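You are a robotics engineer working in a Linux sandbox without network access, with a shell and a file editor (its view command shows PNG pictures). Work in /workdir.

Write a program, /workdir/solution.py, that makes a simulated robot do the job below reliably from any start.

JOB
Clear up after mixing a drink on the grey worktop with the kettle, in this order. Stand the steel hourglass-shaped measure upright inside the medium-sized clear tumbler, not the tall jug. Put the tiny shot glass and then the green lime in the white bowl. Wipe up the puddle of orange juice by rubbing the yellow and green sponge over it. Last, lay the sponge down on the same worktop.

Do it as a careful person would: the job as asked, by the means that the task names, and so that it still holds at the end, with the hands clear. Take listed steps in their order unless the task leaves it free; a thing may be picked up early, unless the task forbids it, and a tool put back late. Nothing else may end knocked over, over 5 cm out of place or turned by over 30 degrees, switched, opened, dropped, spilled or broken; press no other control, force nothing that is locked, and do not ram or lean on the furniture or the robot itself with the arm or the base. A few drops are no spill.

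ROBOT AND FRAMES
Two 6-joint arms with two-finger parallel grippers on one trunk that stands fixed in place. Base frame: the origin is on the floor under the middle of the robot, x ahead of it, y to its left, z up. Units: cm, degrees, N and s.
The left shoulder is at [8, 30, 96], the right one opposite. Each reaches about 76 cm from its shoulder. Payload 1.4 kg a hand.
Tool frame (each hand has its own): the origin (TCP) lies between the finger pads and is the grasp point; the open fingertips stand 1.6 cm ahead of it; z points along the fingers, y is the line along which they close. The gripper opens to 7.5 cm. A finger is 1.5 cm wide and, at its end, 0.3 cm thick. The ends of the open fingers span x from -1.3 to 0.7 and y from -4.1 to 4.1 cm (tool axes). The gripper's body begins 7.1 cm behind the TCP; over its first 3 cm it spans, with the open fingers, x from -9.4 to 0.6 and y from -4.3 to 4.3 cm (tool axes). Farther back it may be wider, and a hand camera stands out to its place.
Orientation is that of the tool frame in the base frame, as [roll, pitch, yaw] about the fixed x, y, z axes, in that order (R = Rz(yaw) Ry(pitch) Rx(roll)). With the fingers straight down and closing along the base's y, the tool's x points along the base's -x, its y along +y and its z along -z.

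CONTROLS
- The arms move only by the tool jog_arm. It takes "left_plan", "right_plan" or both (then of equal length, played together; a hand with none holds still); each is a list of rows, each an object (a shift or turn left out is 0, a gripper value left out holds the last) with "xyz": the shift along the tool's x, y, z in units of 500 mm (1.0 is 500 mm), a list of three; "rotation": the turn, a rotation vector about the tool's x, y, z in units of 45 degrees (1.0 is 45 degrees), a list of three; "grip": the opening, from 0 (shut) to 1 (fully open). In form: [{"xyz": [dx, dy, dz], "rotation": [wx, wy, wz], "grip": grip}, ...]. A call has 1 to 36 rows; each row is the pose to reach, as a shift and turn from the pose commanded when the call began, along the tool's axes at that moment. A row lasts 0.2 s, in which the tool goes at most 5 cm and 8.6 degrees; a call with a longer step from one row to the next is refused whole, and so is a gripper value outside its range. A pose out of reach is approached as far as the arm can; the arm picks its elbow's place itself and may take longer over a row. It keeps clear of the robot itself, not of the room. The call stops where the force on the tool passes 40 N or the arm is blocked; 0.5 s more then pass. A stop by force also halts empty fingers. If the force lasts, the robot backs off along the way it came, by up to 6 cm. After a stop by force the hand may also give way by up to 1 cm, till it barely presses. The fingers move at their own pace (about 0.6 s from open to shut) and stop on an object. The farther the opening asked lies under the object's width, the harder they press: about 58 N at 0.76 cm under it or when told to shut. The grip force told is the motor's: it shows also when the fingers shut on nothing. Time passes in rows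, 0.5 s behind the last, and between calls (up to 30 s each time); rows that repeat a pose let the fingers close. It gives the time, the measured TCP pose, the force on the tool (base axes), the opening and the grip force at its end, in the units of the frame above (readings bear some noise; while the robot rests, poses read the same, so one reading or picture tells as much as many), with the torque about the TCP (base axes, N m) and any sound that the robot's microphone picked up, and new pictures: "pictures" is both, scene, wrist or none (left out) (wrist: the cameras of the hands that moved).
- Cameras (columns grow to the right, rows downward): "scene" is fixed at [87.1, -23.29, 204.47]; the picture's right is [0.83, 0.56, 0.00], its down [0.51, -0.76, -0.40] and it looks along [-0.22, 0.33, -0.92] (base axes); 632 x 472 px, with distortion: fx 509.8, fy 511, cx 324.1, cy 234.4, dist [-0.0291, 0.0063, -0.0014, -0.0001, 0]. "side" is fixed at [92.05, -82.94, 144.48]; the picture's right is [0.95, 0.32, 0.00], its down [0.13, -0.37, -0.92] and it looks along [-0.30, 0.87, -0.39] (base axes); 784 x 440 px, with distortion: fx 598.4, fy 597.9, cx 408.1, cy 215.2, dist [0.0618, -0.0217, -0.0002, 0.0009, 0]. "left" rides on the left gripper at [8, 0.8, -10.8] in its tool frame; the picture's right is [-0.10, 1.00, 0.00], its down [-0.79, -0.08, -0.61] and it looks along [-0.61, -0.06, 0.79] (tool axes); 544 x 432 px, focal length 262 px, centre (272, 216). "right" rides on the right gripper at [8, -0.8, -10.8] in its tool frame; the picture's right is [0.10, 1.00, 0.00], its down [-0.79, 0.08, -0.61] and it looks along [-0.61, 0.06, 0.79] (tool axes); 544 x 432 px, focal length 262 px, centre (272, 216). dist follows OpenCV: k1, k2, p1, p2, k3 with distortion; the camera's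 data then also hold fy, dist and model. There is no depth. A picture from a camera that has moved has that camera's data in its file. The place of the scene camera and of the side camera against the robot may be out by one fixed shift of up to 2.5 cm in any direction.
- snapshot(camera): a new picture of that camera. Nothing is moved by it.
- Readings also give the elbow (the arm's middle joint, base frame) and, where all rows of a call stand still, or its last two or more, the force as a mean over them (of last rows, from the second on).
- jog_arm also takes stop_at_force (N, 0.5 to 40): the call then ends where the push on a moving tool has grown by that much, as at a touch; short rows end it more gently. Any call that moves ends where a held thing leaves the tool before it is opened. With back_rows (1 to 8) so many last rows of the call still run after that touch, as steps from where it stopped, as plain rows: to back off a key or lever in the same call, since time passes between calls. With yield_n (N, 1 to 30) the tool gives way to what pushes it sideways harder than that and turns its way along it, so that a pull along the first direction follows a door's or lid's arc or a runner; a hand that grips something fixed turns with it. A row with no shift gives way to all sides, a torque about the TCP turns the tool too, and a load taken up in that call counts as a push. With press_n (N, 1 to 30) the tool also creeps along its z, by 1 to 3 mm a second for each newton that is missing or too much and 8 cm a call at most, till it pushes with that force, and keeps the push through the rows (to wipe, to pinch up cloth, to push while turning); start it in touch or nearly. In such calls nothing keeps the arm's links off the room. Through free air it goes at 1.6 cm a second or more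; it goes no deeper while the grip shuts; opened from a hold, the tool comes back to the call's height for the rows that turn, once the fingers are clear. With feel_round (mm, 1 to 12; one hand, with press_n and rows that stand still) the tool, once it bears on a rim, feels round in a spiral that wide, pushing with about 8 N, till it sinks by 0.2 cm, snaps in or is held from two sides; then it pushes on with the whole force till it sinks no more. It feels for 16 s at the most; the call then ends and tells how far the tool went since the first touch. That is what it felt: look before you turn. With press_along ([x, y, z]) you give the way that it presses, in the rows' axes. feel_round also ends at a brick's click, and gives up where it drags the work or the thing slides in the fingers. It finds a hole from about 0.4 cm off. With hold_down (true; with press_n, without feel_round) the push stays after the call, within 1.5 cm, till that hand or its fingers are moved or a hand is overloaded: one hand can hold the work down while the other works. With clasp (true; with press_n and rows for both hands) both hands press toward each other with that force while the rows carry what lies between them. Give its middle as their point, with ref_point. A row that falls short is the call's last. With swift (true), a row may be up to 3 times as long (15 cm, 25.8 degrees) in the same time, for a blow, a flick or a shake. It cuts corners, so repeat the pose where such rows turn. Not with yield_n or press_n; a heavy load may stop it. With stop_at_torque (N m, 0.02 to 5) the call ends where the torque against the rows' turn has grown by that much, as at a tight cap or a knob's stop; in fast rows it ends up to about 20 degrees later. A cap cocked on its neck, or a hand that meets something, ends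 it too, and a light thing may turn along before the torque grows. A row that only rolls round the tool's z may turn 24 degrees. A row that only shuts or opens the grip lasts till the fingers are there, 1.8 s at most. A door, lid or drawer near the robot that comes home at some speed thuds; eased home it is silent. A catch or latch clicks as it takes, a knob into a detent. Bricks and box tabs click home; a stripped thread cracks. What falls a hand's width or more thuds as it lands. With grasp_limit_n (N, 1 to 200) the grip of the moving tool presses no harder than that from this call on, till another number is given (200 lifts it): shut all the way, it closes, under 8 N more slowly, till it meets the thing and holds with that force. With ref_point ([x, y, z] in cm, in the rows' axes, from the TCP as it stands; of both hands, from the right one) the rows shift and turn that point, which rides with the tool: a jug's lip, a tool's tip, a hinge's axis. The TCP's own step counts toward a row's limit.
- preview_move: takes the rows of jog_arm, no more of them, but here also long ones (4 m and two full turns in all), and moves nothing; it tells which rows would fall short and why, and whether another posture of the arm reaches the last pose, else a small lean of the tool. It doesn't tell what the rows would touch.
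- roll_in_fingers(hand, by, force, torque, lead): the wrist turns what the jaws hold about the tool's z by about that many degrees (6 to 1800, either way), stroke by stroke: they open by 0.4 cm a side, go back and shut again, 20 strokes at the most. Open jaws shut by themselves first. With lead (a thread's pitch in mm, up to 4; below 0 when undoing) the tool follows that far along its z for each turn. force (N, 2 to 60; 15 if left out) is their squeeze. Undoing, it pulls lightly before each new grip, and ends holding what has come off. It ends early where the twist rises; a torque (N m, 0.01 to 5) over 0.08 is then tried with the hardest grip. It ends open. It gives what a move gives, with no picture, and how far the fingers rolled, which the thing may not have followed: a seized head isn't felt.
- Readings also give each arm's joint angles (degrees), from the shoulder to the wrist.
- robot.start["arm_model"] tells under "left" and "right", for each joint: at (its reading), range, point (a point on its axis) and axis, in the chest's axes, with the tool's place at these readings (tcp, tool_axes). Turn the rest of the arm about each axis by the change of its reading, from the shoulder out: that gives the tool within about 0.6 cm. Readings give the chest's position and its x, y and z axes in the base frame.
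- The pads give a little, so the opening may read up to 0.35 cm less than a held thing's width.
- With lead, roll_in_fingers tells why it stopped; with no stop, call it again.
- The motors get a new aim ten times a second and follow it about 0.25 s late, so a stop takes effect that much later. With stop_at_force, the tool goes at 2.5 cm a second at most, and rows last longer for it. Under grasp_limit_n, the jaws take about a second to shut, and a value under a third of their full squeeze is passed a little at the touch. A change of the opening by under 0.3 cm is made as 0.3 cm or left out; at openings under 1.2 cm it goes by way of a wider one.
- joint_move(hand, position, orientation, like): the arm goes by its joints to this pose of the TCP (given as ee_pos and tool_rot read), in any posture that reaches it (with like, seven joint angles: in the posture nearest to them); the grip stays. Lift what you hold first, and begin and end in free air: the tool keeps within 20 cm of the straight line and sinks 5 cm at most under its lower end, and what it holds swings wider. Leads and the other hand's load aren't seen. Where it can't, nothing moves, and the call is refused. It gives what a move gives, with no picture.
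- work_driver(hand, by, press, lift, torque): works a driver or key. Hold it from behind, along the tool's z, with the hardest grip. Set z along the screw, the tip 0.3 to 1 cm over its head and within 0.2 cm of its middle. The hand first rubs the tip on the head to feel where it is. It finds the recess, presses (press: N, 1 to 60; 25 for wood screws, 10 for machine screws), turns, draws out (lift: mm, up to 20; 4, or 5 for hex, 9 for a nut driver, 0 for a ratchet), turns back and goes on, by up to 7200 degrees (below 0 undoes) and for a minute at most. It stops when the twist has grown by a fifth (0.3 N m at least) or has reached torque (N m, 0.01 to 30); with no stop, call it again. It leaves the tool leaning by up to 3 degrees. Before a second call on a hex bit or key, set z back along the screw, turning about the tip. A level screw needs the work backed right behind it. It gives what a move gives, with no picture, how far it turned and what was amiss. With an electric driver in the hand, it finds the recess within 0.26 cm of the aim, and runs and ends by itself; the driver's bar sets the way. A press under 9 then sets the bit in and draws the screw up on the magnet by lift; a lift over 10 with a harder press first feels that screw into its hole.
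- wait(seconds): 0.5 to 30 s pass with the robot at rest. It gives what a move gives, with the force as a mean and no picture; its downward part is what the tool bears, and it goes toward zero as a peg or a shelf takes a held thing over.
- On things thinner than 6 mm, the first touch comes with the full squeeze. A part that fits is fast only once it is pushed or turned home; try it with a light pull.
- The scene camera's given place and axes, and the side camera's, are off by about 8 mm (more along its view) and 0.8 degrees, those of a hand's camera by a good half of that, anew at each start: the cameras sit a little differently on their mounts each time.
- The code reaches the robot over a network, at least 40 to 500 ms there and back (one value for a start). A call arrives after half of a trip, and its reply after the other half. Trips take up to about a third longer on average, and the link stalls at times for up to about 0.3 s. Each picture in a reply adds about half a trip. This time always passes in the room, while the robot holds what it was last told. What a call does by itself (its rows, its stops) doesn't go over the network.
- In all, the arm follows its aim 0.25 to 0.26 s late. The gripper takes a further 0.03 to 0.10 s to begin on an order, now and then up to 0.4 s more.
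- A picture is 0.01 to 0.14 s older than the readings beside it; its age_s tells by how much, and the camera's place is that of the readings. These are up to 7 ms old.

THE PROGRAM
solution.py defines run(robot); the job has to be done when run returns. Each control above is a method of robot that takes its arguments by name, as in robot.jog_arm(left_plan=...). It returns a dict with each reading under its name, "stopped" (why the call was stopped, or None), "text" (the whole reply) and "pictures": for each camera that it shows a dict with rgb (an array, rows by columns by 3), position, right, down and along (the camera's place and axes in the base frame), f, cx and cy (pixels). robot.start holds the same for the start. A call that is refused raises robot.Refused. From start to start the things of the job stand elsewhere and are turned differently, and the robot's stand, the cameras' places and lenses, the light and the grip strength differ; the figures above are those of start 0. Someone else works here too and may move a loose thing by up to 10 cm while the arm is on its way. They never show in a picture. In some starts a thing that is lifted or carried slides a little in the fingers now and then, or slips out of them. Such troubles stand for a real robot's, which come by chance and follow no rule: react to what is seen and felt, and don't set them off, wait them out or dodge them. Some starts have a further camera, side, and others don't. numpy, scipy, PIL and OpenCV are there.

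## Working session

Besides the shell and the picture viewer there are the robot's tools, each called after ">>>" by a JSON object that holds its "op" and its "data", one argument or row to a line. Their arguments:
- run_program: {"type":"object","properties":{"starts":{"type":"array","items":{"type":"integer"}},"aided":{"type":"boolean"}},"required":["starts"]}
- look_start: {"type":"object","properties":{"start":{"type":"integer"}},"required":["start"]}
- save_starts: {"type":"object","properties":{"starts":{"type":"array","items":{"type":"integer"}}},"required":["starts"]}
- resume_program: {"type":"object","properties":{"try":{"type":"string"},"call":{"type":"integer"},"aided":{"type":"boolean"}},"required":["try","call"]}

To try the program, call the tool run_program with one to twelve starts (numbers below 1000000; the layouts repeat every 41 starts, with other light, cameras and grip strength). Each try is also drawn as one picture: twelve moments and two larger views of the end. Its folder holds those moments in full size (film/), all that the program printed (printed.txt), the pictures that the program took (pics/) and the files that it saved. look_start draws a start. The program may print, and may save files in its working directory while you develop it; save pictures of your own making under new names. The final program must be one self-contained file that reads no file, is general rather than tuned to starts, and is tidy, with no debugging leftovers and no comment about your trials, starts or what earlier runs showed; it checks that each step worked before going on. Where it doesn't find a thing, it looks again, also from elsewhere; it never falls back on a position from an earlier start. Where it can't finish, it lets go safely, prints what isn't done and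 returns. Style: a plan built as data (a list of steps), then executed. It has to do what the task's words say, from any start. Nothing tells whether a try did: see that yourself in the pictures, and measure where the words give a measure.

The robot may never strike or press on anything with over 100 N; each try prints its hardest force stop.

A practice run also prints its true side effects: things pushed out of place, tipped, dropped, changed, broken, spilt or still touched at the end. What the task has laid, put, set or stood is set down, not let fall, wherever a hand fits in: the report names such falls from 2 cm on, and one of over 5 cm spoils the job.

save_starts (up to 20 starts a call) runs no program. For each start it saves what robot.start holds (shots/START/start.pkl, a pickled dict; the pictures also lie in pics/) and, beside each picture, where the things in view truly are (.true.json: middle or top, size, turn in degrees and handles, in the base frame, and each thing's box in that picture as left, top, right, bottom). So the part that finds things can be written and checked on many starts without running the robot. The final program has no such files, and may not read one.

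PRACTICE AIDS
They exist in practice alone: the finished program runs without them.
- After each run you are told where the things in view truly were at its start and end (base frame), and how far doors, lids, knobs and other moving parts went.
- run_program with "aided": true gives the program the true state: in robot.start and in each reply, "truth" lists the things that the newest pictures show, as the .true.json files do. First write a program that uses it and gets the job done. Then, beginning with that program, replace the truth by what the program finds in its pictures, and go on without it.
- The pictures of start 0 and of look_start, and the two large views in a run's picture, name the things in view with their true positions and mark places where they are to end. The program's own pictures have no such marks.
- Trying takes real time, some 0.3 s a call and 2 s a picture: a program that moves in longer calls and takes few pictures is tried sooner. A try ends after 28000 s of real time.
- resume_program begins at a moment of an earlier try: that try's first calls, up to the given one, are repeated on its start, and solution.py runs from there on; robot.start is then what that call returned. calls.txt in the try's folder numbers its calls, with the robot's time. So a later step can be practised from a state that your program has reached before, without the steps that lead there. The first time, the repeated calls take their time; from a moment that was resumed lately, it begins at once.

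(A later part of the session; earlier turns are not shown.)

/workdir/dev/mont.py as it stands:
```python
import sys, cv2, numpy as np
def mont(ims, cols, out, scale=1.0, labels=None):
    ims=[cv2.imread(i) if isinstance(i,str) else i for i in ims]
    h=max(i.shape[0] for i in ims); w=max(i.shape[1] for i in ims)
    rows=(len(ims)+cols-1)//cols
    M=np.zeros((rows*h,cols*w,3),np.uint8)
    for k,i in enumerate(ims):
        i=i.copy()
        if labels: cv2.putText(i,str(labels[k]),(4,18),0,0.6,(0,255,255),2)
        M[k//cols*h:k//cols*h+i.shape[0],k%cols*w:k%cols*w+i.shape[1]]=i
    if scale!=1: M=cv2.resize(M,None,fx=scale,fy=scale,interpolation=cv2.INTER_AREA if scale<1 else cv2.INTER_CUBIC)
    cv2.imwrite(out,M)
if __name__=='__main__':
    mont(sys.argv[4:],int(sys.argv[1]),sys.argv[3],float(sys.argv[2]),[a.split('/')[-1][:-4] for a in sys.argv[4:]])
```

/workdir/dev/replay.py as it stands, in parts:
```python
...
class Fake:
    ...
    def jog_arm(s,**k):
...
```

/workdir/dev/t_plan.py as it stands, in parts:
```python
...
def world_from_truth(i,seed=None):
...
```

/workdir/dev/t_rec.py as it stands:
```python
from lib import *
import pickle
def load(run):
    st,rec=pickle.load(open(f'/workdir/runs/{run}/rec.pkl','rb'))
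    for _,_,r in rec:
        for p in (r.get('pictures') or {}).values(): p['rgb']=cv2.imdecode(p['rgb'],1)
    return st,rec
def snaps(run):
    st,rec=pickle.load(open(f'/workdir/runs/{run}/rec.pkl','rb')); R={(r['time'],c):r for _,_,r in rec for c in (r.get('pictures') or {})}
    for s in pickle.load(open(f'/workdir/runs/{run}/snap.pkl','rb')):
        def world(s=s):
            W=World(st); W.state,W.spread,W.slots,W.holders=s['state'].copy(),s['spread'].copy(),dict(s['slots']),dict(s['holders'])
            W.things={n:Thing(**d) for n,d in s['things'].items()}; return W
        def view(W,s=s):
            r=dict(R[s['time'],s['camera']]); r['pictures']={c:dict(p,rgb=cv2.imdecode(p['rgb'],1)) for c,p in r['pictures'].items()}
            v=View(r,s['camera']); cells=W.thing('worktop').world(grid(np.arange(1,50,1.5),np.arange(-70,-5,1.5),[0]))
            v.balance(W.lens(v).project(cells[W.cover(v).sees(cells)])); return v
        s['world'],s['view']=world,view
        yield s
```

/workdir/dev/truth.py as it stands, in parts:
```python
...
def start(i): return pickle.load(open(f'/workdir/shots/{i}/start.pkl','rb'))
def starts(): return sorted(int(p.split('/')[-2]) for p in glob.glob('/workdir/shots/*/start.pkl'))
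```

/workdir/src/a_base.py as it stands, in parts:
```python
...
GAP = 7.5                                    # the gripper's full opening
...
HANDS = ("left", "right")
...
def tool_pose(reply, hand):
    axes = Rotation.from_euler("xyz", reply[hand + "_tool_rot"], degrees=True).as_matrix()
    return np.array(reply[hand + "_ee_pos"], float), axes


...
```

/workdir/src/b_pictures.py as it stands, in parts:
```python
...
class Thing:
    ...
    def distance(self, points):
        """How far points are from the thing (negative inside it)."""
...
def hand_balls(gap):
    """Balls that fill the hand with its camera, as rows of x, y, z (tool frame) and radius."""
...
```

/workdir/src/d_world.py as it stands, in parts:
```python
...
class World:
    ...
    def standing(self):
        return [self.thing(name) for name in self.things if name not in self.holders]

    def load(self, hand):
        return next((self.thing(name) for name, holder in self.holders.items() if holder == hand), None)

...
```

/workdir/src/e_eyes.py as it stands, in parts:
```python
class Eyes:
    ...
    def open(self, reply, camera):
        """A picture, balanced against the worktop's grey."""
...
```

```bash
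cd /workdir && cat runs/015_start30/log.txt | cut -c1-190 | sed -n 30,140p; ls runs/015_start30 runs/015_start30/film
```

```text
 24 t58 l to [46.4 15.7 103.8] L67 err [-0.2 1.4 -1.6] mm [0.2 0.2 0.3] F [0.4 -0.3 -3.8] gap 4.18 
  #12 left mea65 pud70 lim64 bow69 wor42 tum54 sho50  J[-3.2 0.8 -0.1 -0.3 -0.1 -0.1] held [7.0 -0.0 3.2][-52.0 0.1 -24.2]
== set_down  
 26 t64 l to [67.4 5.7 109.4] L79 err [-1.4 1.8 -2.5] mm [0.1 0.4 0.1] F [-3.0 0.0 0.1] gap 4.18 
  #13 scene pud73 lim74 spo74 bow47 wor77 sho75 tum92 
  #14 left mea62 tum91  J[-3.3 0.8 -0.1 -0.3 -0.1 -0.2] held [6.9 0.0 3.2][-52.0 0.1 -24.0]
 29 t68 l to [67.3 5.7 109.4] L79 err [0.7 1.0 3.3] mm [-0.2 -0.2 -0.1] F [3.1 -0.6 -0.1] gap 4.18 
  #15 left mea64  J[-3.3 0.8 -0.1 -0.3 -0.1 -0.2] held [6.9 0.0 3.2][-51.8 0.1 -24.4]
  #16 scene pud73 lim74 spo74 bow46 wor76 sho76 tum91 
 32 t72 l to [67.3 5.6 109.4] L79 err [-0.0 -0.5 0.6] mm [-0.1 -0.2 -0.3] F [-7.4 2.7 -1.9] gap 4.18 
 33 t74 l to [68.3 5.3 103.2] L71 err [0.8 -0.6 -1.6] mm [0.1 -0.1 -0.2] F [-7.1 2.2 -1.5] gap 4.18 
 34 t75 l to [68.6 5.2 101.7] L69 err [0.4 0.0 1.7] mm [-0.2 -0.0 -0.1] F [-3.3 0.6 -0.2] gap 4.18 
 35 t77 l to [68.6 5.2 100.1] L69 err [-0.5 0.0 1.1] mm [-0.1 0.0 -0.1] F [4.0 -1.3 0.8] gap 4.18 
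 36 grip  {'grip': 0.6666666666666666} gaps 4.98 7.5 0.1 0.1 
 37 t80 l to [65.9 6.1 105.3] L69 err [2.2 0.1 -3.7] mm [-0.1 0.0 0.2] F [5.2 -1.4 0.4] gap 4.98 
== survey
 38 t85 l to [27.1 30.0 112.4] L52 err [-2.3 0.5 1.9] mm [0.2 -1.0 -0.2] F [0.4 -0.3 0.8] gap 4.98 
  #17 scene pud73 wor76 lim74 spo74 bow46 mea86 tum90 sho76  pud>[50.9 -5.7 91.0] lim>[43.5 3.5 91.0] bow>[65.1 -15.6 91.0] mea>[68.9 5.1 92.5]
  #18 scene FIND ['bowl'] ->  
== take shot glass 
 40 t92 r to [54.2 1.0 101.2] L55 err [1.7 -1.2 -0.5] mm [0.1 -0.1 0.1] F [-1.9 -1.5 -0.5] gap 6.8 
  #19 scene pud74 spo73 bow46 wor76 mea86 tum90 sho71  sho>[59.1 4.0 91.0]
  #20 right wor64 mea32 tum10 sho-3  J[3.1 -0.1 1.1 -0.1 0.2 0.2]
!! TROUBLE the shot glass has been moved
== recover 
 43 t96 r to [52.4 -0.4 107.2] L54 err [2.0 -0.9 -3.7] mm [-0.1 0.4 -0.0] F [0.1 0.3 -2.1] gap 6.8 
 44 t98 r to [52.6 -0.5 107.4] L54 err [-0.2 -1.1 -0.4] mm [-0.0 -0.0 -0.1] F [-3.9 -2.1 -2.2] gap 6.8 
== survey
 45 t102 r to [27.7 -29.9 110.7] L45 err [-2.0 -0.7 1.4] mm [-0.0 -0.3 -0.4] F [0.8 0.7 1.2] gap 6.8 
  #21 scene pud73 wor76 lim74 spo74 bow45 mea86 tum90 sho78  sho>[56.2 2.4 91.0]
  #22 scene FIND ['bowl'] ->  
== take shot glass 
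 47 t109 r to [54.3 0.9 101.2] L55 err [-0.8 0.9 0.1] mm [0.1 0.1 0.5] F [-4.4 -2.3 -2.4] gap 6.8 
  #23 scene pud74 spo74 bow46 wor76 mea86 tum90 sho71  sho>[58.5 3.6 91.0]
  #24 right wor63 mea35 tum29 sho-8  J[3.3 -0.2 1.1 -0.1 0.2 0.2]
!! TROUBLE the shot glass has been moved
== recover 
 50 t114 r to [52.3 -0.5 106.9] L55 err [1.0 0.5 -4.2] mm [-0.2 0.5 0.0] F [1.2 2.0 -1.4] gap 6.8 
 51 t115 r to [52.4 -0.4 107.0] L55 err [0.4 -0.2 -1.1] mm [0.1 -0.2 -0.2] F [-3.4 -2.0 -2.5] gap 6.8 
== survey
 52 t120 r to [27.8 -29.8 110.6] L45 err [-3.0 0.8 2.2] mm [-0.1 -0.6 0.0] F [0.7 1.2 2.8] gap 6.8 
  #25 scene pud73 wor75 lim74 spo74 bow46 mea86 tum90 sho-0 
  #26 scene FIND ['shot glass', 'bowl'] -> sho[56.7 12.2 91.0]  sho>[56.7 12.2 91.0]
== take shot glass 
 54 t126 r to [55.5 9.9 101.1] L58 err [1.8 -1.5 -1.5] mm [0.1 0.1 -0.3] F [-6.4 -4.7 -1.7] gap 6.8 
  #27 scene pud75 spo74 bow46 wor75 mea85 tum84 
  #28 right mea49 tum65 sho38  J[3.0 -0.4 0.8 -0.0 0.1 0.1]
!! TROUBLE the shot glass is not where it was
== recover 
 57 t131 r to [54.7 7.5 106.0] L59 err [1.4 -0.7 -8.0] mm [-0.7 1.2 0.1] F [7.1 4.7 2.8] gap 6.8 
 58 t133 r to [54.8 7.4 107.0] L62 err [0.7 0.3 0.2] mm [0.0 -0.2 0.2] F [-3.9 -1.7 -2.4] gap 6.8 
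== survey
 59 t138 r to [27.9 -29.9 110.3] L46 err [-1.5 1.1 -0.6] mm [-0.2 -0.5 -0.1] F [0.1 -0.7 1.3] gap 6.8 
  #29 scene pud73 wor74 lim74 spo74 bow46 mea86 tum90 sho70 
  #30 scene FIND ['bowl'] ->  
== take shot glass 
 61 t144 r to [55.5 10.0 101.1] L58 err [3.7 -4.2 3.8] mm [0.3 -0.8 -0.1] F [-6.2 -4.5 -2.2] gap 6.8 
  #31 scene pud75 spo74 bow46 wor74 mea85 tum85 
  #32 right mea59 tum73 sho57  J[2.8 -0.5 0.7 0.0 0.1 -0.1]
 64 t148 r to [56.3 11.5 98.5] L58 err [0.8 -1.1 2.3] mm [0.5 -0.1 0.2] F [-5.8 -5.4 -1.0] gap 6.8 
  #33 right mea51 tum63 sho42  J[2.6 -0.9 0.4 0.0 0.0 -0.1] P[-0.0 -0.2 -0.1 0.1 -0.4 0.8]
 66 t151 r to [56.7 12.4 95.5] L57 err [-0.1 -1.1 -2.9] mm [-0.4 0.1 -0.1] F [0.7 -0.4 1.2] gap 6.8 
 67 grip 35 {'grip': 0.0} gaps 4.98 4.41 0.1 32.3 
 68 t155 r to [55.6 10.2 100.6] L55 err [-1.0 -0.2 -13.0] mm [-1.0 1.2 0.0] F [6.9 4.8 0.3] gap 4.41 
  #34 right sho68 mea55 tum61  J[2.6 -0.9 0.4 0.0 0.1 -0.2] held [3.4 -0.0 2.2][-47.7 -0.1 -31.8]
== set_down  
 70 t160 r to [66.4 -15.6 103.8] L55 err [-0.9 -0.4 -8.4] mm [-0.0 1.1 0.0] F [4.7 1.0 1.9] gap 4.41 
  #35 scene pud55 lim74 wor73 mea85 tum90 bow86 
  #36 right sho58 bow80 wor70 mea28 tum53  J[2.9 -0.9 0.4 -0.1 0.3 -0.2] held [3.2 0.0 2.2][-46.4 -0.1 -33.6]
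 73 t164 r to [66.4 -15.6 103.7] L55 err [-2.0 -0.2 8.4] mm [0.3 -0.8 -0.1] F [-9.0 -1.1 -4.1] gap 4.41 
  #37 right sho52 wor73 mea24 tum70 bow79  J[3.0 -0.7 0.5 -0.2 0.3 -0.1] P[-0.1 0.1 0.1 0.0 0.1 -0.5] held [3.2 0.0 2.3][-46.4 -0.1 -33.6]
 75 t167 r to [66.4 -15.7 103.7] L54 err [-0.6 -0.6 1.2] mm [0.0 -0.0 0.1] F [-2.7 0.4 -1.5] gap 4.41 
 76 t168 r to [66.4 -15.7 98.6] L53 err [1.8 0.2 -6.5] mm [-0.2 0.8 -0.0] F [8.9 1.0 1.6] gap 4.41 
 77 t169 r to [66.4 -15.7 97.3] L54 err [-0.2 -0.3 -2.6] mm [-0.1 0.4 -0.0] F [8.1 2.0 0.4] gap 4.41 
 78 t171 r to [66.4 -15.7 96.0] L54 err [1.9 0.2 -0.8] mm [0.1 -0.3 0.0] F [6.9 1.1 0.7] gap 4.41 
 79 grip  {'grip': 0.72} gaps 4.98 5.41 0.0 0.1 
 80 t174 r to [64.3 -16.4 101.7] L56 err [2.7 1.5 8.0] mm [0.3 -1.5 -0.0] F [6.1 1.9 1.6] gap 5.41 
== survey
 81 t178 r to [27.4 -29.6 110.5] L46 err [-2.1 -0.3 4.4] mm [-0.2 -1.1 -0.4] F [1.0 -0.2 0.7] gap 5.41 
  #38 scene pud73 wor74 lim74 spo74 bow45 mea86 tum90 sho78  sho>[66.8 -15.8 92.1]
  #39 scene FIND ['bowl'] ->  
== take lime 
 83 t186 r to [44.1 1.5 100.0] L53 err [2.1 -0.1 1.2] mm [0.4 -0.5 -0.0] F [-7.5 -2.1 -2.6] gap 6.91 
  #40 scene pud73 spo75 bow61 wor75 mea86 tum90 sho78 
  #41 right lim57  J[3.0 -0.6 0.6 -0.2 0.3 -0.2]
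 86 t190 r to [43.7 2.7 96.9] L48 err [-0.1 0.4 -5.8] mm [0.3 0.8 0.1] F [0.3 -1.2 -1.0] gap 6.91 
 87 t191 r to [43.7 2.7 96.9] L48 err [-0.4 -0.4 -3.1] mm [-0.1 0.4 0.1] F [-0.1 -0.7 -2.4] gap 6.91 
  #42 right lim44  J[3.0 -0.6 0.6 -0.2 0.3 -0.2]
  #43 scene pud74 spo74 bow50 wor74 mea86 tum90 sho77 
!! TROUBLE the lime is not where it was
== recover 
 90 t195 r to [44.5 0.7 102.7] L60 err [8.8 3.5 7.5] mm [1.1 -3.7 -0.4] F [-7.5 -1.2 -3.9] gap 6.91 
 95 t228 r to [45.4 1.0 107.0] L85 err [2.3 -2.5 -61.7] mm [48.5 -147.5 -14.1] F [7.0 2.8 11.2] gap 6.93 
== survey
 97 t241 r to [27.5 -29.7 110.3] L39 err [-6.5 -2.7 -21.9] mm [-0.2 5.8 -2.8] F [2.0 1.6 1.7] gap 6.91 
  #44 scene pud73 wor74 lim74 spo74 bow-28 mea86 tum90 sho48  spo>[43.6 -17.9 91.0] sho>[69.5 -15.3 92.1]
  #45 scene FIND ['bowl'] ->  
== take lime 
 99 t249 r to [43.3 2.0 100.3] L26 err [1.0 -5.8 -9.0] mm [-1.3 1.4 -0.9] F [-2.1 -1.4 -2.0] gap 6.91 
  #46 scene pud74 spo74 bow-28 wor74 mea86 tum90 sho45 
  #47 right lim67  J[3.2 -0.6 0.6 -0.2 0.2 -0.2]
102 t252 r to [43.4 2.9 97.0] L26 err [-0.7 -2.2 -13.4] mm [-1.1 1.5 -0.3] F [4.6 3.5 1.4] gap 6.91 
103 t254 r to [43.4 2.9 97.0] L27 err [-1.6 -1.2 -8.6] mm [-0.8 0.9 -0.0] F [2.4 0.9 -0.7] gap 6.91 
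104 t254 r to [43.4 2.9 97.0] L28 err [0.5 0.8 0.1] mm [0.1 -0.2 -0.0] F [1.8 0.7 -0.2] gap 6.91 
  #48 right lim65  J[3.2 -0.5 0.6 -0.2 0.2 -0.2]
106 t257 r to [43.4 3.4 93.7] L28 err [1.1 -0.3 3.0] mm [0.4 -0.3 -0.0] F [3.8 1.5 2.0] gap 6.91 
107 grip 25 {'grip': 0.0} gaps 4.98 4.35 0.0 21.2 
108 t262 r to [43.3 2.0 100.5] L28 err [-1.6 -0.5 6.1] mm [0.0 -0.2 -0.1] F [-2.9 -1.0 -1.5] gap 4.32 
  #49 right lim44  J[3.2 -0.5 0.6 -0.2 0.2 -0.2] held [1.1 0.5 2.7][-24.4 -11.2 -50.6]
== set_down  
110 t269 r to [64.2 -18.3 103.3] L51 err [-3.3 -0.6 -6.6] mm [-0.2 1.0 0.1] F [-1.4 -0.1 -2.1] gap 4.29 
runs/015_start30:
calls.txt
film
film.png
log.txt
ov
pics
printed.txt
rec.pkl
snap.pkl
solution.py

runs/015_start30/film:
00_0s.png
01_35s.png
02_48s.png
03_85s.png
04_109s.png
05_127s.png
06_171s.png
07_203s.png
08_269s.png
09_331s.png
10_346s.png
11_367s.png
```

```bash
cd /workdir && head -12 runs/015_start17/log.txt | cut -c1-200; head -8 runs/015_start17/calls.txt | cut -c1-300; ls runs/015_start17/film; python3 - <<'E'
import pickle
s,rec=pickle.load(open('runs/015_start17/rec.pkl','rb'))
for k in ('left_ee_pos','left_tool_rot','right_ee_pos','right_tool_rot','right_joint angles','left_joint angles'): print(k,s[k])
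for n,k,r in rec[:5]: print(n,list(k), r['time'], r['right_ee_pos'], r['right_tool_rot'], r['left_ee_pos'], [l for l in r['text'].split('\n') if 'heard' in l])
s,rec=pickle.load(open('runs/015_start30/rec.pkl','rb'))
for i in range(86,98):
    n,k,r=rec[i]; print(i+1,r['time'], r['right_ee_pos'], r['right_tool_rot'], r['right_joint angles'], r['stopped'], len(k.get('right_plan',[])))
E
python3 dev/mont.py 3 0.8 v/m.png start0/pics/000_scene.png runs/015_start17/film/00* runs/015_start17/film/01*
```

```text
  1 t4 l to [29.6 24.5 104.0] L7 err [-0.7 0.3 0.8] mm [0.1 0.0 0.2] F [-0.1 1.3 -0.8] gap 7.49 
  2 t6 l to [27.6 30.0 111.5] L48 err [-0.9 -0.1 1.1] mm [-0.1 -0.4 0.1] F [-0.7 -1.6 2.1] gap 7.49 
  3 t10 r to [29.1 -37.8 104.0] L7 err [-0.7 0.3 0.3] mm [0.1 0.1 0.1] F [-0.1 1.0 -3.1] gap 7.49 
   SOUND heard: thud
  4 t13 r to [27.6 -30.0 111.5] L48 err [-1.4 0.1 2.1] mm [-0.0 -0.4 -0.1] F [0.2 -2.0 2.0] gap 7.49 
  #1 scene wor77  wor>[34.4 41.8 91.0]
  #2 scene FIND ['puddle', 'lime', 'sponge', 'bowl', 'kettle', 'mug', 'tumbler', 'shot glass', 'measure'] -> pud[43.5 -10.1 91.0] lim[42.7 0.1 91.0] spo[37.7 -29.6 91.0] bow[56.6 -19.2 91.0] ket[68.5 
== tour left
  6 t18 l to [29.8 14.6 110.0] L30 err [0.5 -1.4 -2.3] mm [0.2 0.5 -0.7] F [-1.2 1.7 -2.8] gap 7.49 
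  #3 left pud75 lim71 spo60 bow81 mea63 tum43 sho35  J[-3.2 -0.9 2.2 -0.5 -0.1 -0.1] wor>[36.0 41.0 91.0] pud>[45.2 -10.2 91.0] lim>[44.5 0.0 91.0] spo>[39.3 -29.6 91.0] bow>[58.1 -19.4 91.0] tum>[61.
  8 t23 l to [33.5 3.1 112.0] L40 err [0.2 0.6 -0.5] mm [0.1 -0.2 0.2] F [-1.3 3.3 -3.2] gap 7.49 
  #4 left pud72 wor78 lim71 spo66 bow83 mea66 tum73 sho41  J[-3.2 -1.0 1.8 -0.6 -0.0 -0.2]
1 3.9 s jog_arm
2 6.4 s jog_arm
3 10.3 s jog_arm
4 12.8 s jog_arm
5 13.6 s jog_arm
6 17.7 s jog_arm
7 18.5 s jog_arm
8 22.7 s jog_arm
00_0s.png
01_23s.png
02_42s.png
03_64s.png
04_78s.png
05_98s.png
06_116s.png
07_139s.png
08_168s.png
09_185s.png
10_217s.png
11_244s.png
left_ee_pos [29.61, 24.46, 88.46]
left_tool_rot [-179.7, -0.7, 180.0]
right_ee_pos [29.13, -37.84, 88.33]
right_tool_rot [-179.9, -0.2, 179.2]
right_joint angles [-15.9, 7.6, 0.0, 119.1, 53.5, 90.1, -15.1]
left_joint angles [10.9, 7.7, 0.0, 118.8, 54.2, 89.6, 10.9]
jog_arm ['left_plan'] 3.9 [29.13, -37.85, 88.33] [-179.9, -0.2, 179.2] [29.54, 24.49, 104.08] []
jog_arm ['left_plan'] 6.4 [29.13, -37.85, 88.33] [-179.9, -0.2, 179.2] [27.53, 29.98, 111.59] []
jog_arm ['right_plan'] 10.3 [29.06, -37.82, 104.03] [-180.0, 7.2, 179.3] [27.53, 29.98, 111.57] []
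jog_arm ['right_plan'] 12.8 [27.48, -29.99, 111.69] [180.0, 48.4, 179.9] [27.53, 29.99, 111.55] ['heard: thud']
jog_arm ['left_plan', 'pictures'] 13.6 [27.48, -29.99, 111.68] [180.0, 48.3, 179.9] [27.53, 29.99, 111.55] []
87 190.6 [43.82, 3.21, 97.25] [-175.7, 47.5, -66.2] [30.9, 44.3, 0.0, 50.4, 71.4, 43.9, -75.0] None 2
88 191.4 [43.82, 3.22, 97.26] [-175.7, 47.5, -66.2] [30.9, 44.3, 0.0, 50.4, 71.4, 43.9, -75.0] None 1
89 192.4 [43.82, 3.22, 97.27] [-175.7, 47.5, -66.2] [30.9, 44.3, 0.0, 50.4, 71.4, 43.9, -75.0] None 0
90 195.3 [45.48, 1.38, 104.06] [-166.7, 58.9, -58.4] [24.8, 46.9, 0.0, 35.1, 83.5, 31.3, -81.1] None 10
91 203.2 [41.34, -0.36, 100.49] [113.7, 41.9, -142.0] [21.1, 49.5, 0.0, 48.2, 84.1, 17.4, -46.3] None 36
92 211.0 [39.23, -0.68, 99.04] [106.9, -12.4, -159.7] [20.4, 53.1, 0.0, 54.9, 84.3, 16.9, 0.2] None 36
93 218.8 [40.95, 0.16, 100.39] [114.9, -63.1, -179.4] [19.3, 54.6, 0.0, 59.8, 84.5, 11.6, 46.0] None 36
94 226.6 [44.4, 0.77, 100.55] [-110.4, -74.2, 40.2] [18.5, 55.2, 0.0, 62.8, 81.7, 5.8, 85.0] None 36
95 228.4 [44.74, 0.82, 101.06] [-107.3, -71.7, 36.7] [18.5, 54.4, 0.0, 62.8, 80.8, 5.6, 89.4] None 6
96 236.3 [38.46, -5.89, 104.63] [151.5, -52.1, 140.2] [13.1, 28.7, 0.0, 78.9, 76.4, 32.7, 64.9] None 36
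97 241.4 [27.04, -30.25, 109.17] [-179.7, 42.2, 177.4] [0.8, -36.3, 0.0, 109.9, 64.3, 92.5, 2.5] None 23
98 242.2 [27.04, -30.26, 109.16] [-179.7, 42.2, 177.4] [0.8, -36.3, 0.0, 109.9, 64.3, 92.5, 2.5] None 0
```

View /workdir/v/m.png

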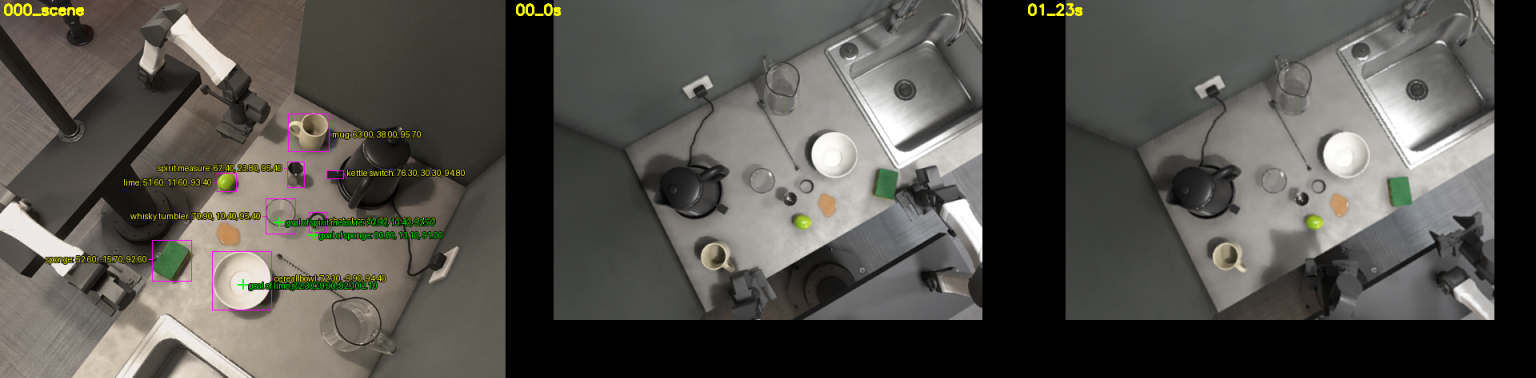

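```bash
cd /workdir && ls runs/015_start17/pics | head; python3 - <<'E'
import cv2, numpy as np, pickle
s,rec=pickle.load(open('runs/015_start17/rec.pkl','rb'))
a=s['pictures']['scene']['rgb'][...,::-1]; b=cv2.imdecode(rec[4][2]['pictures']['scene']['rgb'],1)[...,::-1]
r=s['pictures']['right']['rgb'][...,::-1]
f=cv2.imread('runs/015_start17/film/00_0s.png')
print(a.shape,b.shape,r.shape,f.shape, list(s['pictures']))
ims=[cv2.resize(x,(700,520)) for x in (a,b,r,f)]
cv2.imwrite('v/m.png',np.vstack([np.hstack(ims[:2]),np.hstack(ims[2:])]))
E
ls shots | head -50; cat shots/17/pics/*scene*.true.json 2>/dev/null | python3 -c "
import json,sys
d=json.load(sys.stdin)
for t in (d if isinstance(d,list) else d.get('things',[])): print(t)" | cut -c1-220
```

```text
000_left.json
000_left.png
000_right.json
000_right.png
000_scene.json
000_scene.png
000_side.json
000_side.png
007_scene.json
007_scene.png
(472, 632, 3) (472, 632, 3) (432, 544, 3) (400, 640, 3) ['scene', 'right', 'left', 'side']
0
1
10
11
12
13
14
15
16
17
18
19
2
20
22
23
24
25
26
27
28
29
3
30
31
32
33
34
35
36
37
38
39
4
5
6
7
8
9
{'name': 'spirit measure', 'centre': [53.5, -0.3, 95.4], 'size': [4.4, 4.2, 8.8], 'yaw': 2.0, 'tilt': 0, 'foot_top_z': [91.0, 99.8], 'box': [338, 283, 359, 304]}
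{'name': 'tumbler', 'top': [62.8, 4.6, 92.5], 'size': [5.0, 5.0], 'yaw': 137.0}
{'name': 'shot glass', 'centre': [54.5, -7.2, 94.0], 'size': [4.8, 4.6, 6.0], 'yaw': -5.0, 'tilt': 0, 'foot_top_z': [91.0, 97.0], 'box': [363, 264, 385, 286]}
{'name': 'cereal bowl', 'centre': [59.0, -20.0, 94.4], 'size': [15.0, 14.8, 6.8], 'yaw': 0.0, 'tilt': 0, 'foot_top_z': [91.0, 97.8], 'box': [380, 195, 447, 262]}
{'name': 'lime', 'centre': [45.1, -0.5, 93.4], 'corners': [[45.0, 2.2, 92.9], [42.5, -1.4, 93.1], [45.0, -3.2, 93.0], [47.7, 0.4, 93.6]], 'top_z': 95.7, 'box': [353, 316, 380, 339]}
{'name': 'sponge', 'centre': [42.3, -31.1, 92.6], 'corners': [[41.0, -25.8, 91.3], [37.0, -30.3, 93.9], [43.6, -36.3, 92.7], [47.6, -31.8, 91.3]], 'top_z': 94.2, 'box': [470, 249, 508, 295]}
{'name': 'left wet bar worktop', 'top': [65.8, 3.1, 91.0], 'size': [74.9, 59.6], 'yaw': -90.0}
{'name': 'mug', 'centre': [48.0, 28.0, 95.7], 'size': [11.6, 7.8, 9.5], 'yaw': -160.0, 'tilt': 0, 'foot_top_z': [91.0, 100.5], 'handles': [[43.0, 26.2, 96.5]], 'box': [217, 355, 267, 402]}
{'name': 'kettle switch', 'centre': [61.3, 20.3, 94.8], 'handles': [[60.9, 20.0, 95.2]], 'moves': 'turns', 'axis': [0.5, -0.87, 0.0], 'pivot': [64.7, 22.2, 94.8], 'now': 0.0, 'shut_open': [0.0, 14.0], 'box': [235, 298, 2
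{'name': 'top wet bar drawer', 'centre': [59.5, 8.8, 78.7], 'handles': [[35.0, 8.8, 80.5]], 'moves': 'slides', 'axis': [-1.0, 0.0, 0.0], 'now': 0.0, 'shut_open': [0.0, 47.5]}
{'name': 'whisky tumbler', 'centre': [62.8, 4.6, 95.4], 'size': [8.0, 7.6, 8.8], 'yaw': 137.0, 'tilt': 0, 'foot_top_z': [91.0, 99.8], 'box': [289, 248, 326, 286]}
{'name': 'second wet bar drawer', 'centre': [59.5, 8.8, 64.1], 'handles': [[35.0, 8.8, 65.9]], 'moves': 'slides', 'axis': [-1.0, 0.0, 0.0], 'now': 0.0, 'shut_open': [0.0, 47.5]}
{'name': 'kettle base', 'centre': [71.0, 25.8, 92.1], 'size': [17.9, 17.9, 2.3], 'yaw': -90.0, 'tilt': 0, 'foot_top_z': [91.0, 93.3], 'box': [178, 244, 250, 323]}
{'name': 'kettle', 'centre': [71.0, 22.7, 102.4], 'size': [21.9, 15.6, 19.6], 'yaw': -90.0, 'tilt': 0, 'foot_top_z': [92.6, 112.2], 'handles': [[71.0, 13.3, 103.9]], 'box': [147, 243, 260, 318]}
```

View /workdir/v/m.png

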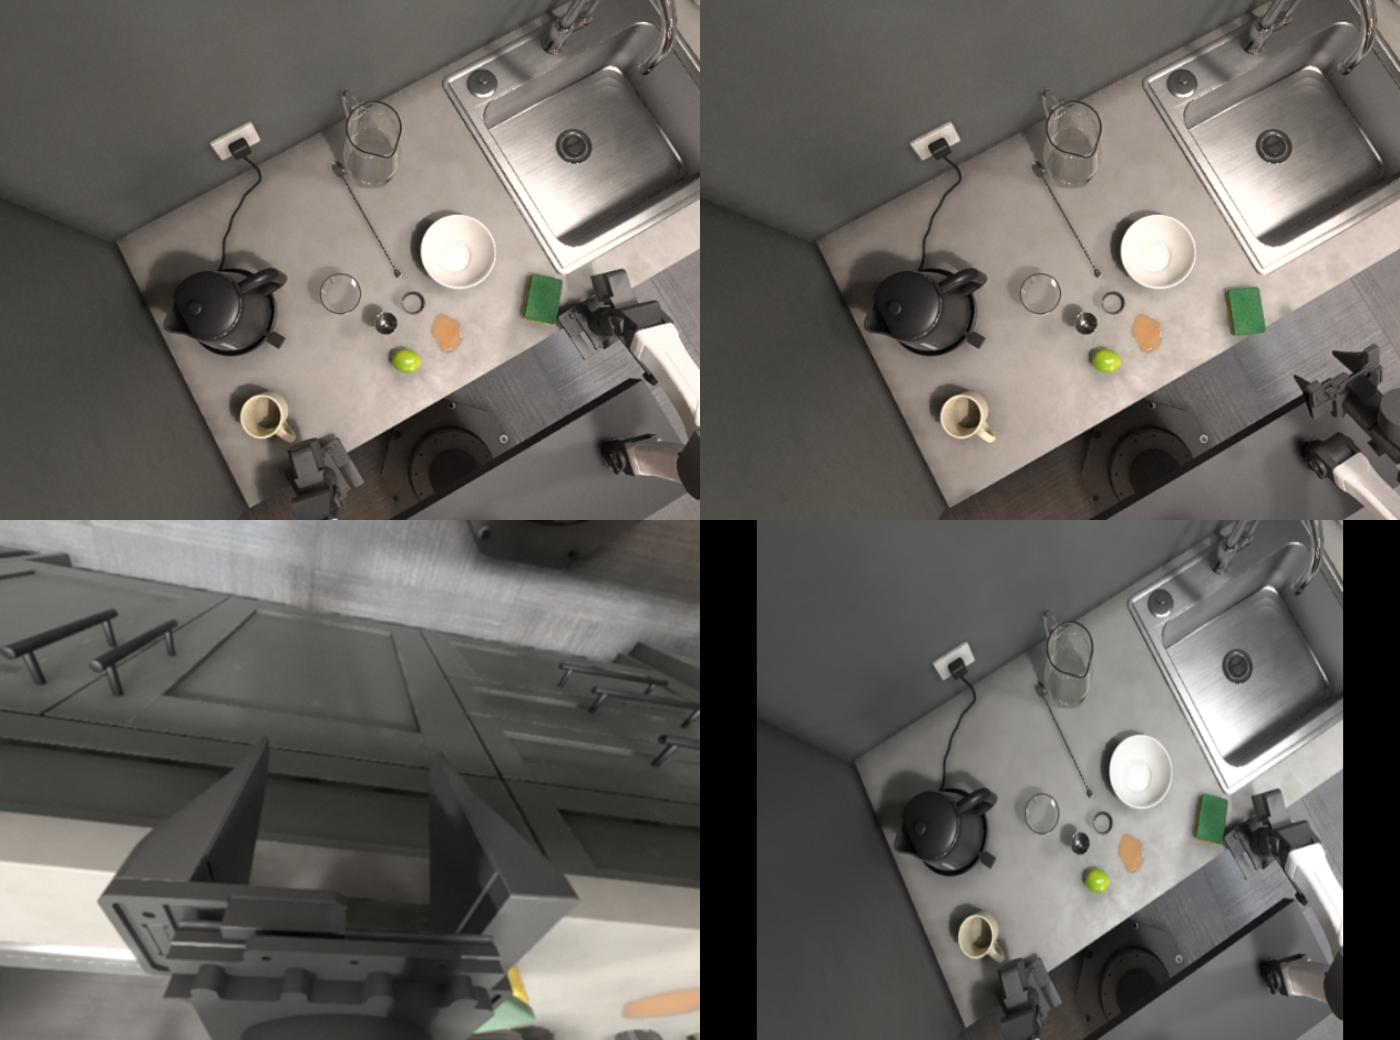

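```bash
cd /workdir && grep -l "SOUND" runs/*/log.txt | while read f; do echo $f $(grep -B1 SOUND $f | cut -c1-70 | tr '\n' '|' | cut -c1-250); done; python3 - <<'E'
import cv2, numpy as np, pickle
s,rec=pickle.load(open('runs/015_start17/rec.pkl','rb'))
a=s['pictures']['scene']['rgb'][...,::-1]; r=s['pictures']['right']['rgb'][...,::-1]; sd=s['pictures']['side']['rgb'][...,::-1]
g=lambda x: np.uint8(255*(x/255.)**0.6)
A=cv2.resize(g(a[225:335,455:595]),None,fx=5,fy=5,interpolation=cv2.INTER_CUBIC)
R=cv2.resize(g(r[322:432,320:460]),None,fx=5,fy=5,interpolation=cv2.INTER_CUBIC)
S=cv2.resize(g(sd),(1400,int(1400*sd.shape[0]/sd.shape[1])))
cv2.imwrite('v/m.png',np.vstack([np.hstack([A,R]),S]))
E
```

```text
runs/015_start17/log.txt 3 t10 r to [29.1 -37.8 104.0] L7 err [-0.7 0.3 0.3] mm [0.1 0.1 0.1]| SOUND heard: thud|
```

View /workdir/v/m.png

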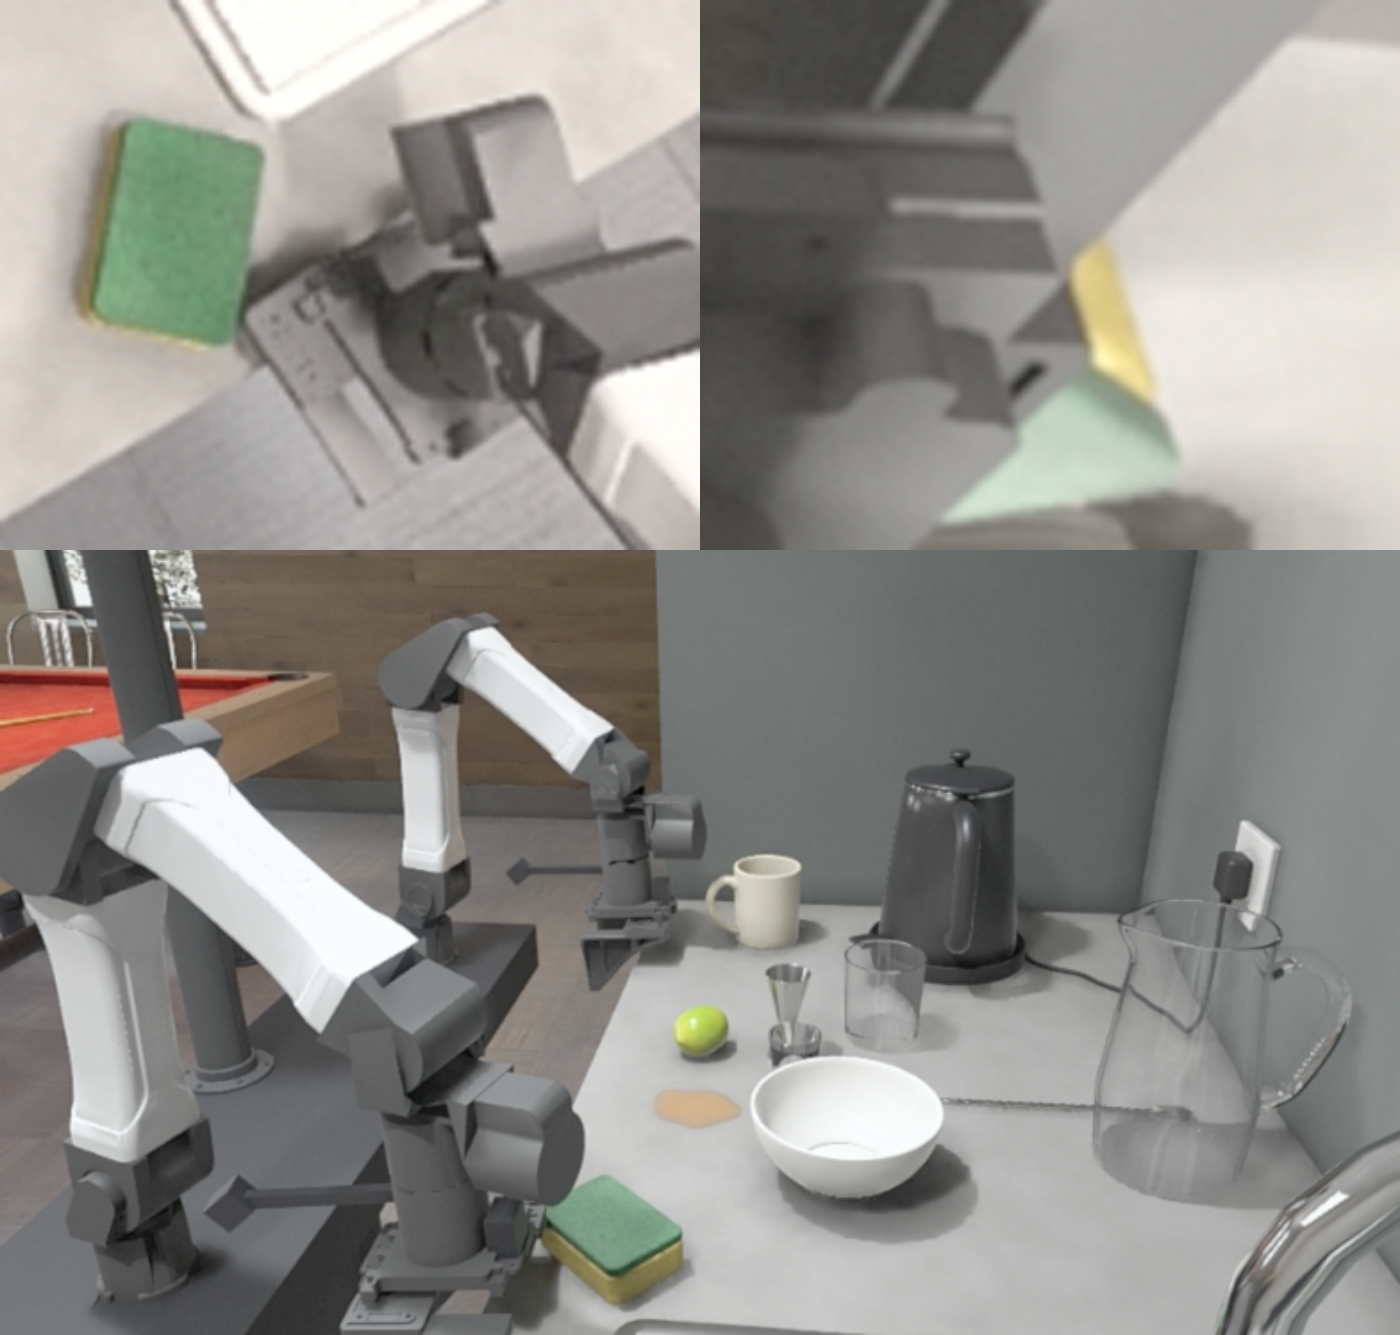

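```bash
cd /workdir && cat dev/lib.py dev/truth.py | head -80; sed -n 1,60p dev/t_plan.py
```

```text
import os; os.environ['OMP_NUM_THREADS']='1'; os.environ['OPENBLAS_NUM_THREADS']='1'; os.environ.setdefault('MALLOC_TRIM_THRESHOLD_','2000000000')
import glob, sys, time
sys.path.insert(0,'/workdir/dev')
from truth import *
from mont import mont
for _f in sorted(glob.glob('/workdir/src/[a-y]_*.py')): exec(compile(open(_f).read(),_f,'exec'))
cv2.setNumThreads(1)
np.set_printoptions(precision=2,suppress=True,linewidth=200)
NAMES={'measure':'spirit measure','tumbler':'whisky tumbler','shot glass':'shot glass','bowl':'cereal bowl','lime':'lime','sponge':'sponge','mug':'mug'}
import json,glob,pickle,os
import numpy as np
def truth(i):
    T={}
    for f in sorted(glob.glob(f'/workdir/shots/{i}/pics/*.true.json')):
        for t in json.load(open(f))['things']: T.setdefault(t['name'],t)
    return T
def start(i): return pickle.load(open(f'/workdir/shots/{i}/start.pkl','rb'))
def starts(): return sorted(int(p.split('/')[-2]) for p in glob.glob('/workdir/shots/*/start.pkl'))
from t_rec import *
def world_from_truth(i,seed=None):
    f=f'/tmp/w{i}.pkl'
    r=start(i); W=World(r)
    if os.path.exists(f): D=pickle.load(open(f,'rb'))
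    else:
        T=truth(i); E=Eyes(W); v=E.open(r,'scene'); E.find(v,Eyes.ORDER,{})
        off=np.r_[np.array(T['cereal bowl']['centre'][:2])-W.thing('bowl').foot[:2],0]; D={}
        for n in list(W.things):
            t=W.thing(n); t.foot=t.foot+off
            if n in NAMES and NAMES[n] in T and n!='mug': t.foot=np.r_[T[NAMES[n]]['centre'][:2],TOP]
            if n=='mug': t.axes=turn(UP*-160)
            D[n]=dict(t.__dict__)
        pickle.dump(D,open(f,'wb')); W=World(r)
    for n,d in D.items(): W.put(Thing(**d),0.1)
    if seed is not None:
        g=np.random.default_rng(seed+i*100)
        for h in HANDS: W.state[W.slots[h,'joints']]=g.normal(size=9)*np.array(W.SPREADS['joints'])*0.7
    J=Job.__new__(Job); J.world=W; J.sponge_home=W.thing('sponge').foot; J.spill=W.thing('puddle').foot
    return J
def lean(a): return np.degrees(np.arccos(-a[2,2]))
def sim(J,name,goal,out):
    W=J.world; t0=time.time()
    def do(move,g):
        P=Planner(W); park=W.pose_at(move.hand,Job.PARKED); h=move.hand
        try:
            P.route(h,park,P.stand_off(h,move.place,move.axes),GRIPS[name].opening)
            P=Planner(W,name); c0=P.clearance(h,move.place[None],move.axes[None],GRIPS[name].opening)[0]; s0=P.spare(h,move.place,move.axes)
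            d=P.set_down(h,move.held,g); P=Planner(W,name); way=d.way_down(g.entry)
            c1=P.clearance(h,*way,GRIPS[name].width+.8).min(); s1=P.spare(h,*way).min()
            P.route(h,P.stand_off(h,move.place,move.axes),next(zip(*way)),GRIPS[name].width,move.held)
            pv=UP*LIME[2]*(name=='lime')
            W.put(Thing(name,d.place+d.axes@move.held.world(pv)-pv,turn(UP*bearing(d.axes@move.held.axes[:,0]))),0.1)
            Planner(W).route(h,P.stand_off(h,d.place,d.axes),park,GRIPS[name].width+.8)
        except Trouble as e: out.append(f'NOROUTE({e})'); return
        out.append(f'{name[:3]} {h[0]}{lean(move.axes):.0f}/{lean(d.axes):.0f} {move.cost:.0f}'+(f' c{c0:.1f}/{c1:.1f}' if min(c0,c1)<0.6 else '')+(f' s{s0:.1f}/{s1:.1f}' if min(s0,s1)<0.8 else '')+(f' z{W.thing(name).foot[2]-TOP+LIME[2]:.1f}' if name=='lime' and g.support=='bowl' else ''))
    move=Planner(W,name).grasp(W.thing(name),goal(J))
    if move.cost>12:
        s=J.stopover(name,goal,move.cost)
        if s:
            out.append(f'R({move.cost:.0f})'); do(*s); move=Planner(W,name).grasp(W.thing(name),goal(J))
    if not move.hand: out.append(name[:3]+' FAIL')
    else: do(move,goal(J))
    out.append(f'[{time.time()-t0:.0f}s]|')
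if __name__=='__main__':
  seed=int(os.environ['SEED']) if 'SEED' in os.environ else None
  for i in [int(a) for a in sys.argv[1:]] or starts():
    J=world_from_truth(i,seed); out=[]
    for name,goal in (("measure", in_tumbler), ("shot glass", at_side_of_bowl),("lime", low_in_bowl), ("sponge", on_puddle)): sim(J,name,goal,out)
    print(i,' '.join(out),flush=True)
```

```bash
cd /workdir && cat > dev/t_first.py <<'E'
from t_plan import *
for i in starts():
    J=world_from_truth(i); W=J.world; r=start(i); out=[]
    for h in HANDS:
        p,a=tool_pose(r,h); b=hand_balls(GAP); pts=p+b[:,:3]@a.T
        d=sorted((float((t.distance(pts)-b[:,3]).min()),t.name) for t in W.standing() if t.name!='puddle')
        out.append(f"{h[0]} {p.round(0)} "+' '.join(f'{n[:3]} {v:.1f}' for v,n in d if v<4))
    print(i,' | '.join(out))
E
cd dev && python3 t_first.py
```

```text
0 l [40. 30. 89.] wor 2.5 | r [ 40. -30.  88.] wor 2.6 spo 3.9
1 l [ 24.  46. 103.]  | r [ 50. -30.  88.] wor -4.8
2 l [30. 25. 88.] wor -0.3 mug 3.9 | r [ 30. -38.  89.] wor 0.2 spo 1.2
3 l [23. 50. 89.] wor -0.0 | r [ 29. -38.  88.] wor 1.2
4 l [23. 50. 88.] wor 0.4 | r [ 30. -25.  88.] wor -0.2
5 l [30. 56. 88.] wor -2.2 | r [ 40. -30.  88.] wor 0.3 spo 0.9
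6 l [30. 25. 88.] wor 0.2 mea 3.6 mug 3.9 | r [ 29. -38.  88.] wor -0.0
7 l [29. 38. 88.] wor 0.1 mug 3.1 | r [ 30. -24.  88.] wor 0.2 spo 3.4
8 l [31. 30. 89.] wor 2.1 | r [ 31. -30.  88.] wor 1.7
9 l [40. 30. 88.] wor -0.1 lim 3.9 | r [ 40. -30.  88.] wor 0.1
10 l [29. 38. 88.] wor 1.3 | r [ 29. -38.  88.] wor -0.1 spo 2.8
11 l [29. 38. 88.] wor 0.4 mug 2.9 lim 3.5 | r [ 30. -25.  88.] wor -0.2
12 l [31. 30. 90.] wor 1.0 mug 1.3 | r [ 30. -24.  90.] wor 1.0 spo 1.1
13 l [30. 25. 89.] wor -0.1 mug 2.2 | r [ 30. -25.  88.] wor 0.1 spo 1.6
14 l [29. 38. 88.] wor 0.8 mug 3.5 | r [ 30. -24.  88.] wor -0.2
15 l [30. 25. 88.] wor -0.2 mug 3.5 | r [ 29. -38.  88.] wor 0.8 spo 1.6
16 l [29. 57. 89.] wor -1.6 | r [ 40. -30.  88.] wor 0.8 spo 3.0
17 l [30. 24. 88.] wor 0.2 mug 2.2 | r [ 29. -38.  88.] wor 0.2 spo 0.7
18 l [40. 30. 89.] wor 0.2 mug 2.7 | r [ 40. -30.  88.] wor -0.1
19 l [29. 38. 88.] wor 0.9 mug 3.9 | r [ 29. -38.  88.] wor 0.2
20 l [30. 25. 89.] mea 0.1 wor 0.8 mug 3.8 | r [ 29. -38.  88.] wor 0.6 spo 2.5
22 l [29. 38. 88.] wor 0.8 mea 3.5 mug 3.7 | r [ 30. -24.  88.] wor 0.2 spo 0.8
23 l [30. 24. 88.] wor -0.2 mug 3.0 | r [ 30. -24.  88.] wor -0.3 spo 1.4
24 l [30. 25. 88.] wor -0.2 lim 0.8 mea 3.9 | r [ 30. -24.  88.] wor 0.5
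25 l [29. 38. 88.] wor 0.6 mug 3.6 | r [ 30. -25.  88.] wor -0.2 spo 1.1
26 l [ 31.  30. 103.]  | r [ 24. -46. 103.] 
27 l [30. 25. 88.] wor 0.2 mug 3.9 | r [ 30. -38.  88.] wor 0.6
28 l [29. 38. 88.] wor -0.1 mug 3.0 | r [ 29. -38.  88.] wor 0.7
29 l [29. 38. 88.] wor 0.8 mug 3.7 | r [ 30. -25.  88.] wor -0.2 spo 3.0
30 l [30. 30. 89.] wor 2.2 | r [ 31. -30.  88.] wor 1.3 spo 3.8
31 l [23. 50. 89.] wor -0.1 | r [ 30. -24.  88.] wor -0.1 spo 1.1
32 l [30. 24. 88.] wor 0.1 mug 3.0 | r [ 30. -24.  89.] wor -0.1 spo 0.3
33 l [29. 38. 89.] wor 1.1 mug 4.0 | r [ 30. -25.  88.] wor 0.3 spo 2.3
34 l [31. 30. 88.] wor 1.8 | r [ 31. -30.  88.] wor 1.3
35 l [30. 25. 88.] wor -0.2 mug 3.3 mea 3.3 lim 3.5 | r [ 30. -24.  88.] wor -0.0 spo 0.7
36 l [29. 38. 88.] wor -0.2 mug 2.7 | r [ 29. -38.  88.] wor 1.1
37 l [31. 30. 89.] wor 2.2 | r [ 31. -30.  88.] wor 1.6
38 l [30. 24. 89.] wor 0.0 lim 1.9 | r [ 30. -24.  89.] wor -0.1 spo 1.9
39 l [29. 38. 88.] wor 0.1 mug 3.1 | r [ 30. -24.  88.] wor 0.4
```

```bash
cd /workdir && cat > solution.py <<'E'
def run(robot):
    def rows(a, b, n): return [{"xyz": [(x + (y - x) * k / n) / 50 for x, y in zip(a, b)]} for k in range(1, n + 1)]
    r = robot.jog_arm(left_plan=[{"grip": 0.45}] * 2, right_plan=[{"grip": 0.45}] * 2, pictures="both")
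    plan = rows([0, 0, 0], [2.5, 0, 0], 4) + rows([2.5, 0, 0], [2.5, 0, -15], 10)
    r = robot.jog_arm(left_plan=plan, right_plan=plan, pictures="both")
    print(r["text"][-300:] if r["stopped"] else "", [l for l in r["text"].split("\n") if "heard" in l])
    r = robot.wait(seconds=1)
E
```

```text
(no output)
```

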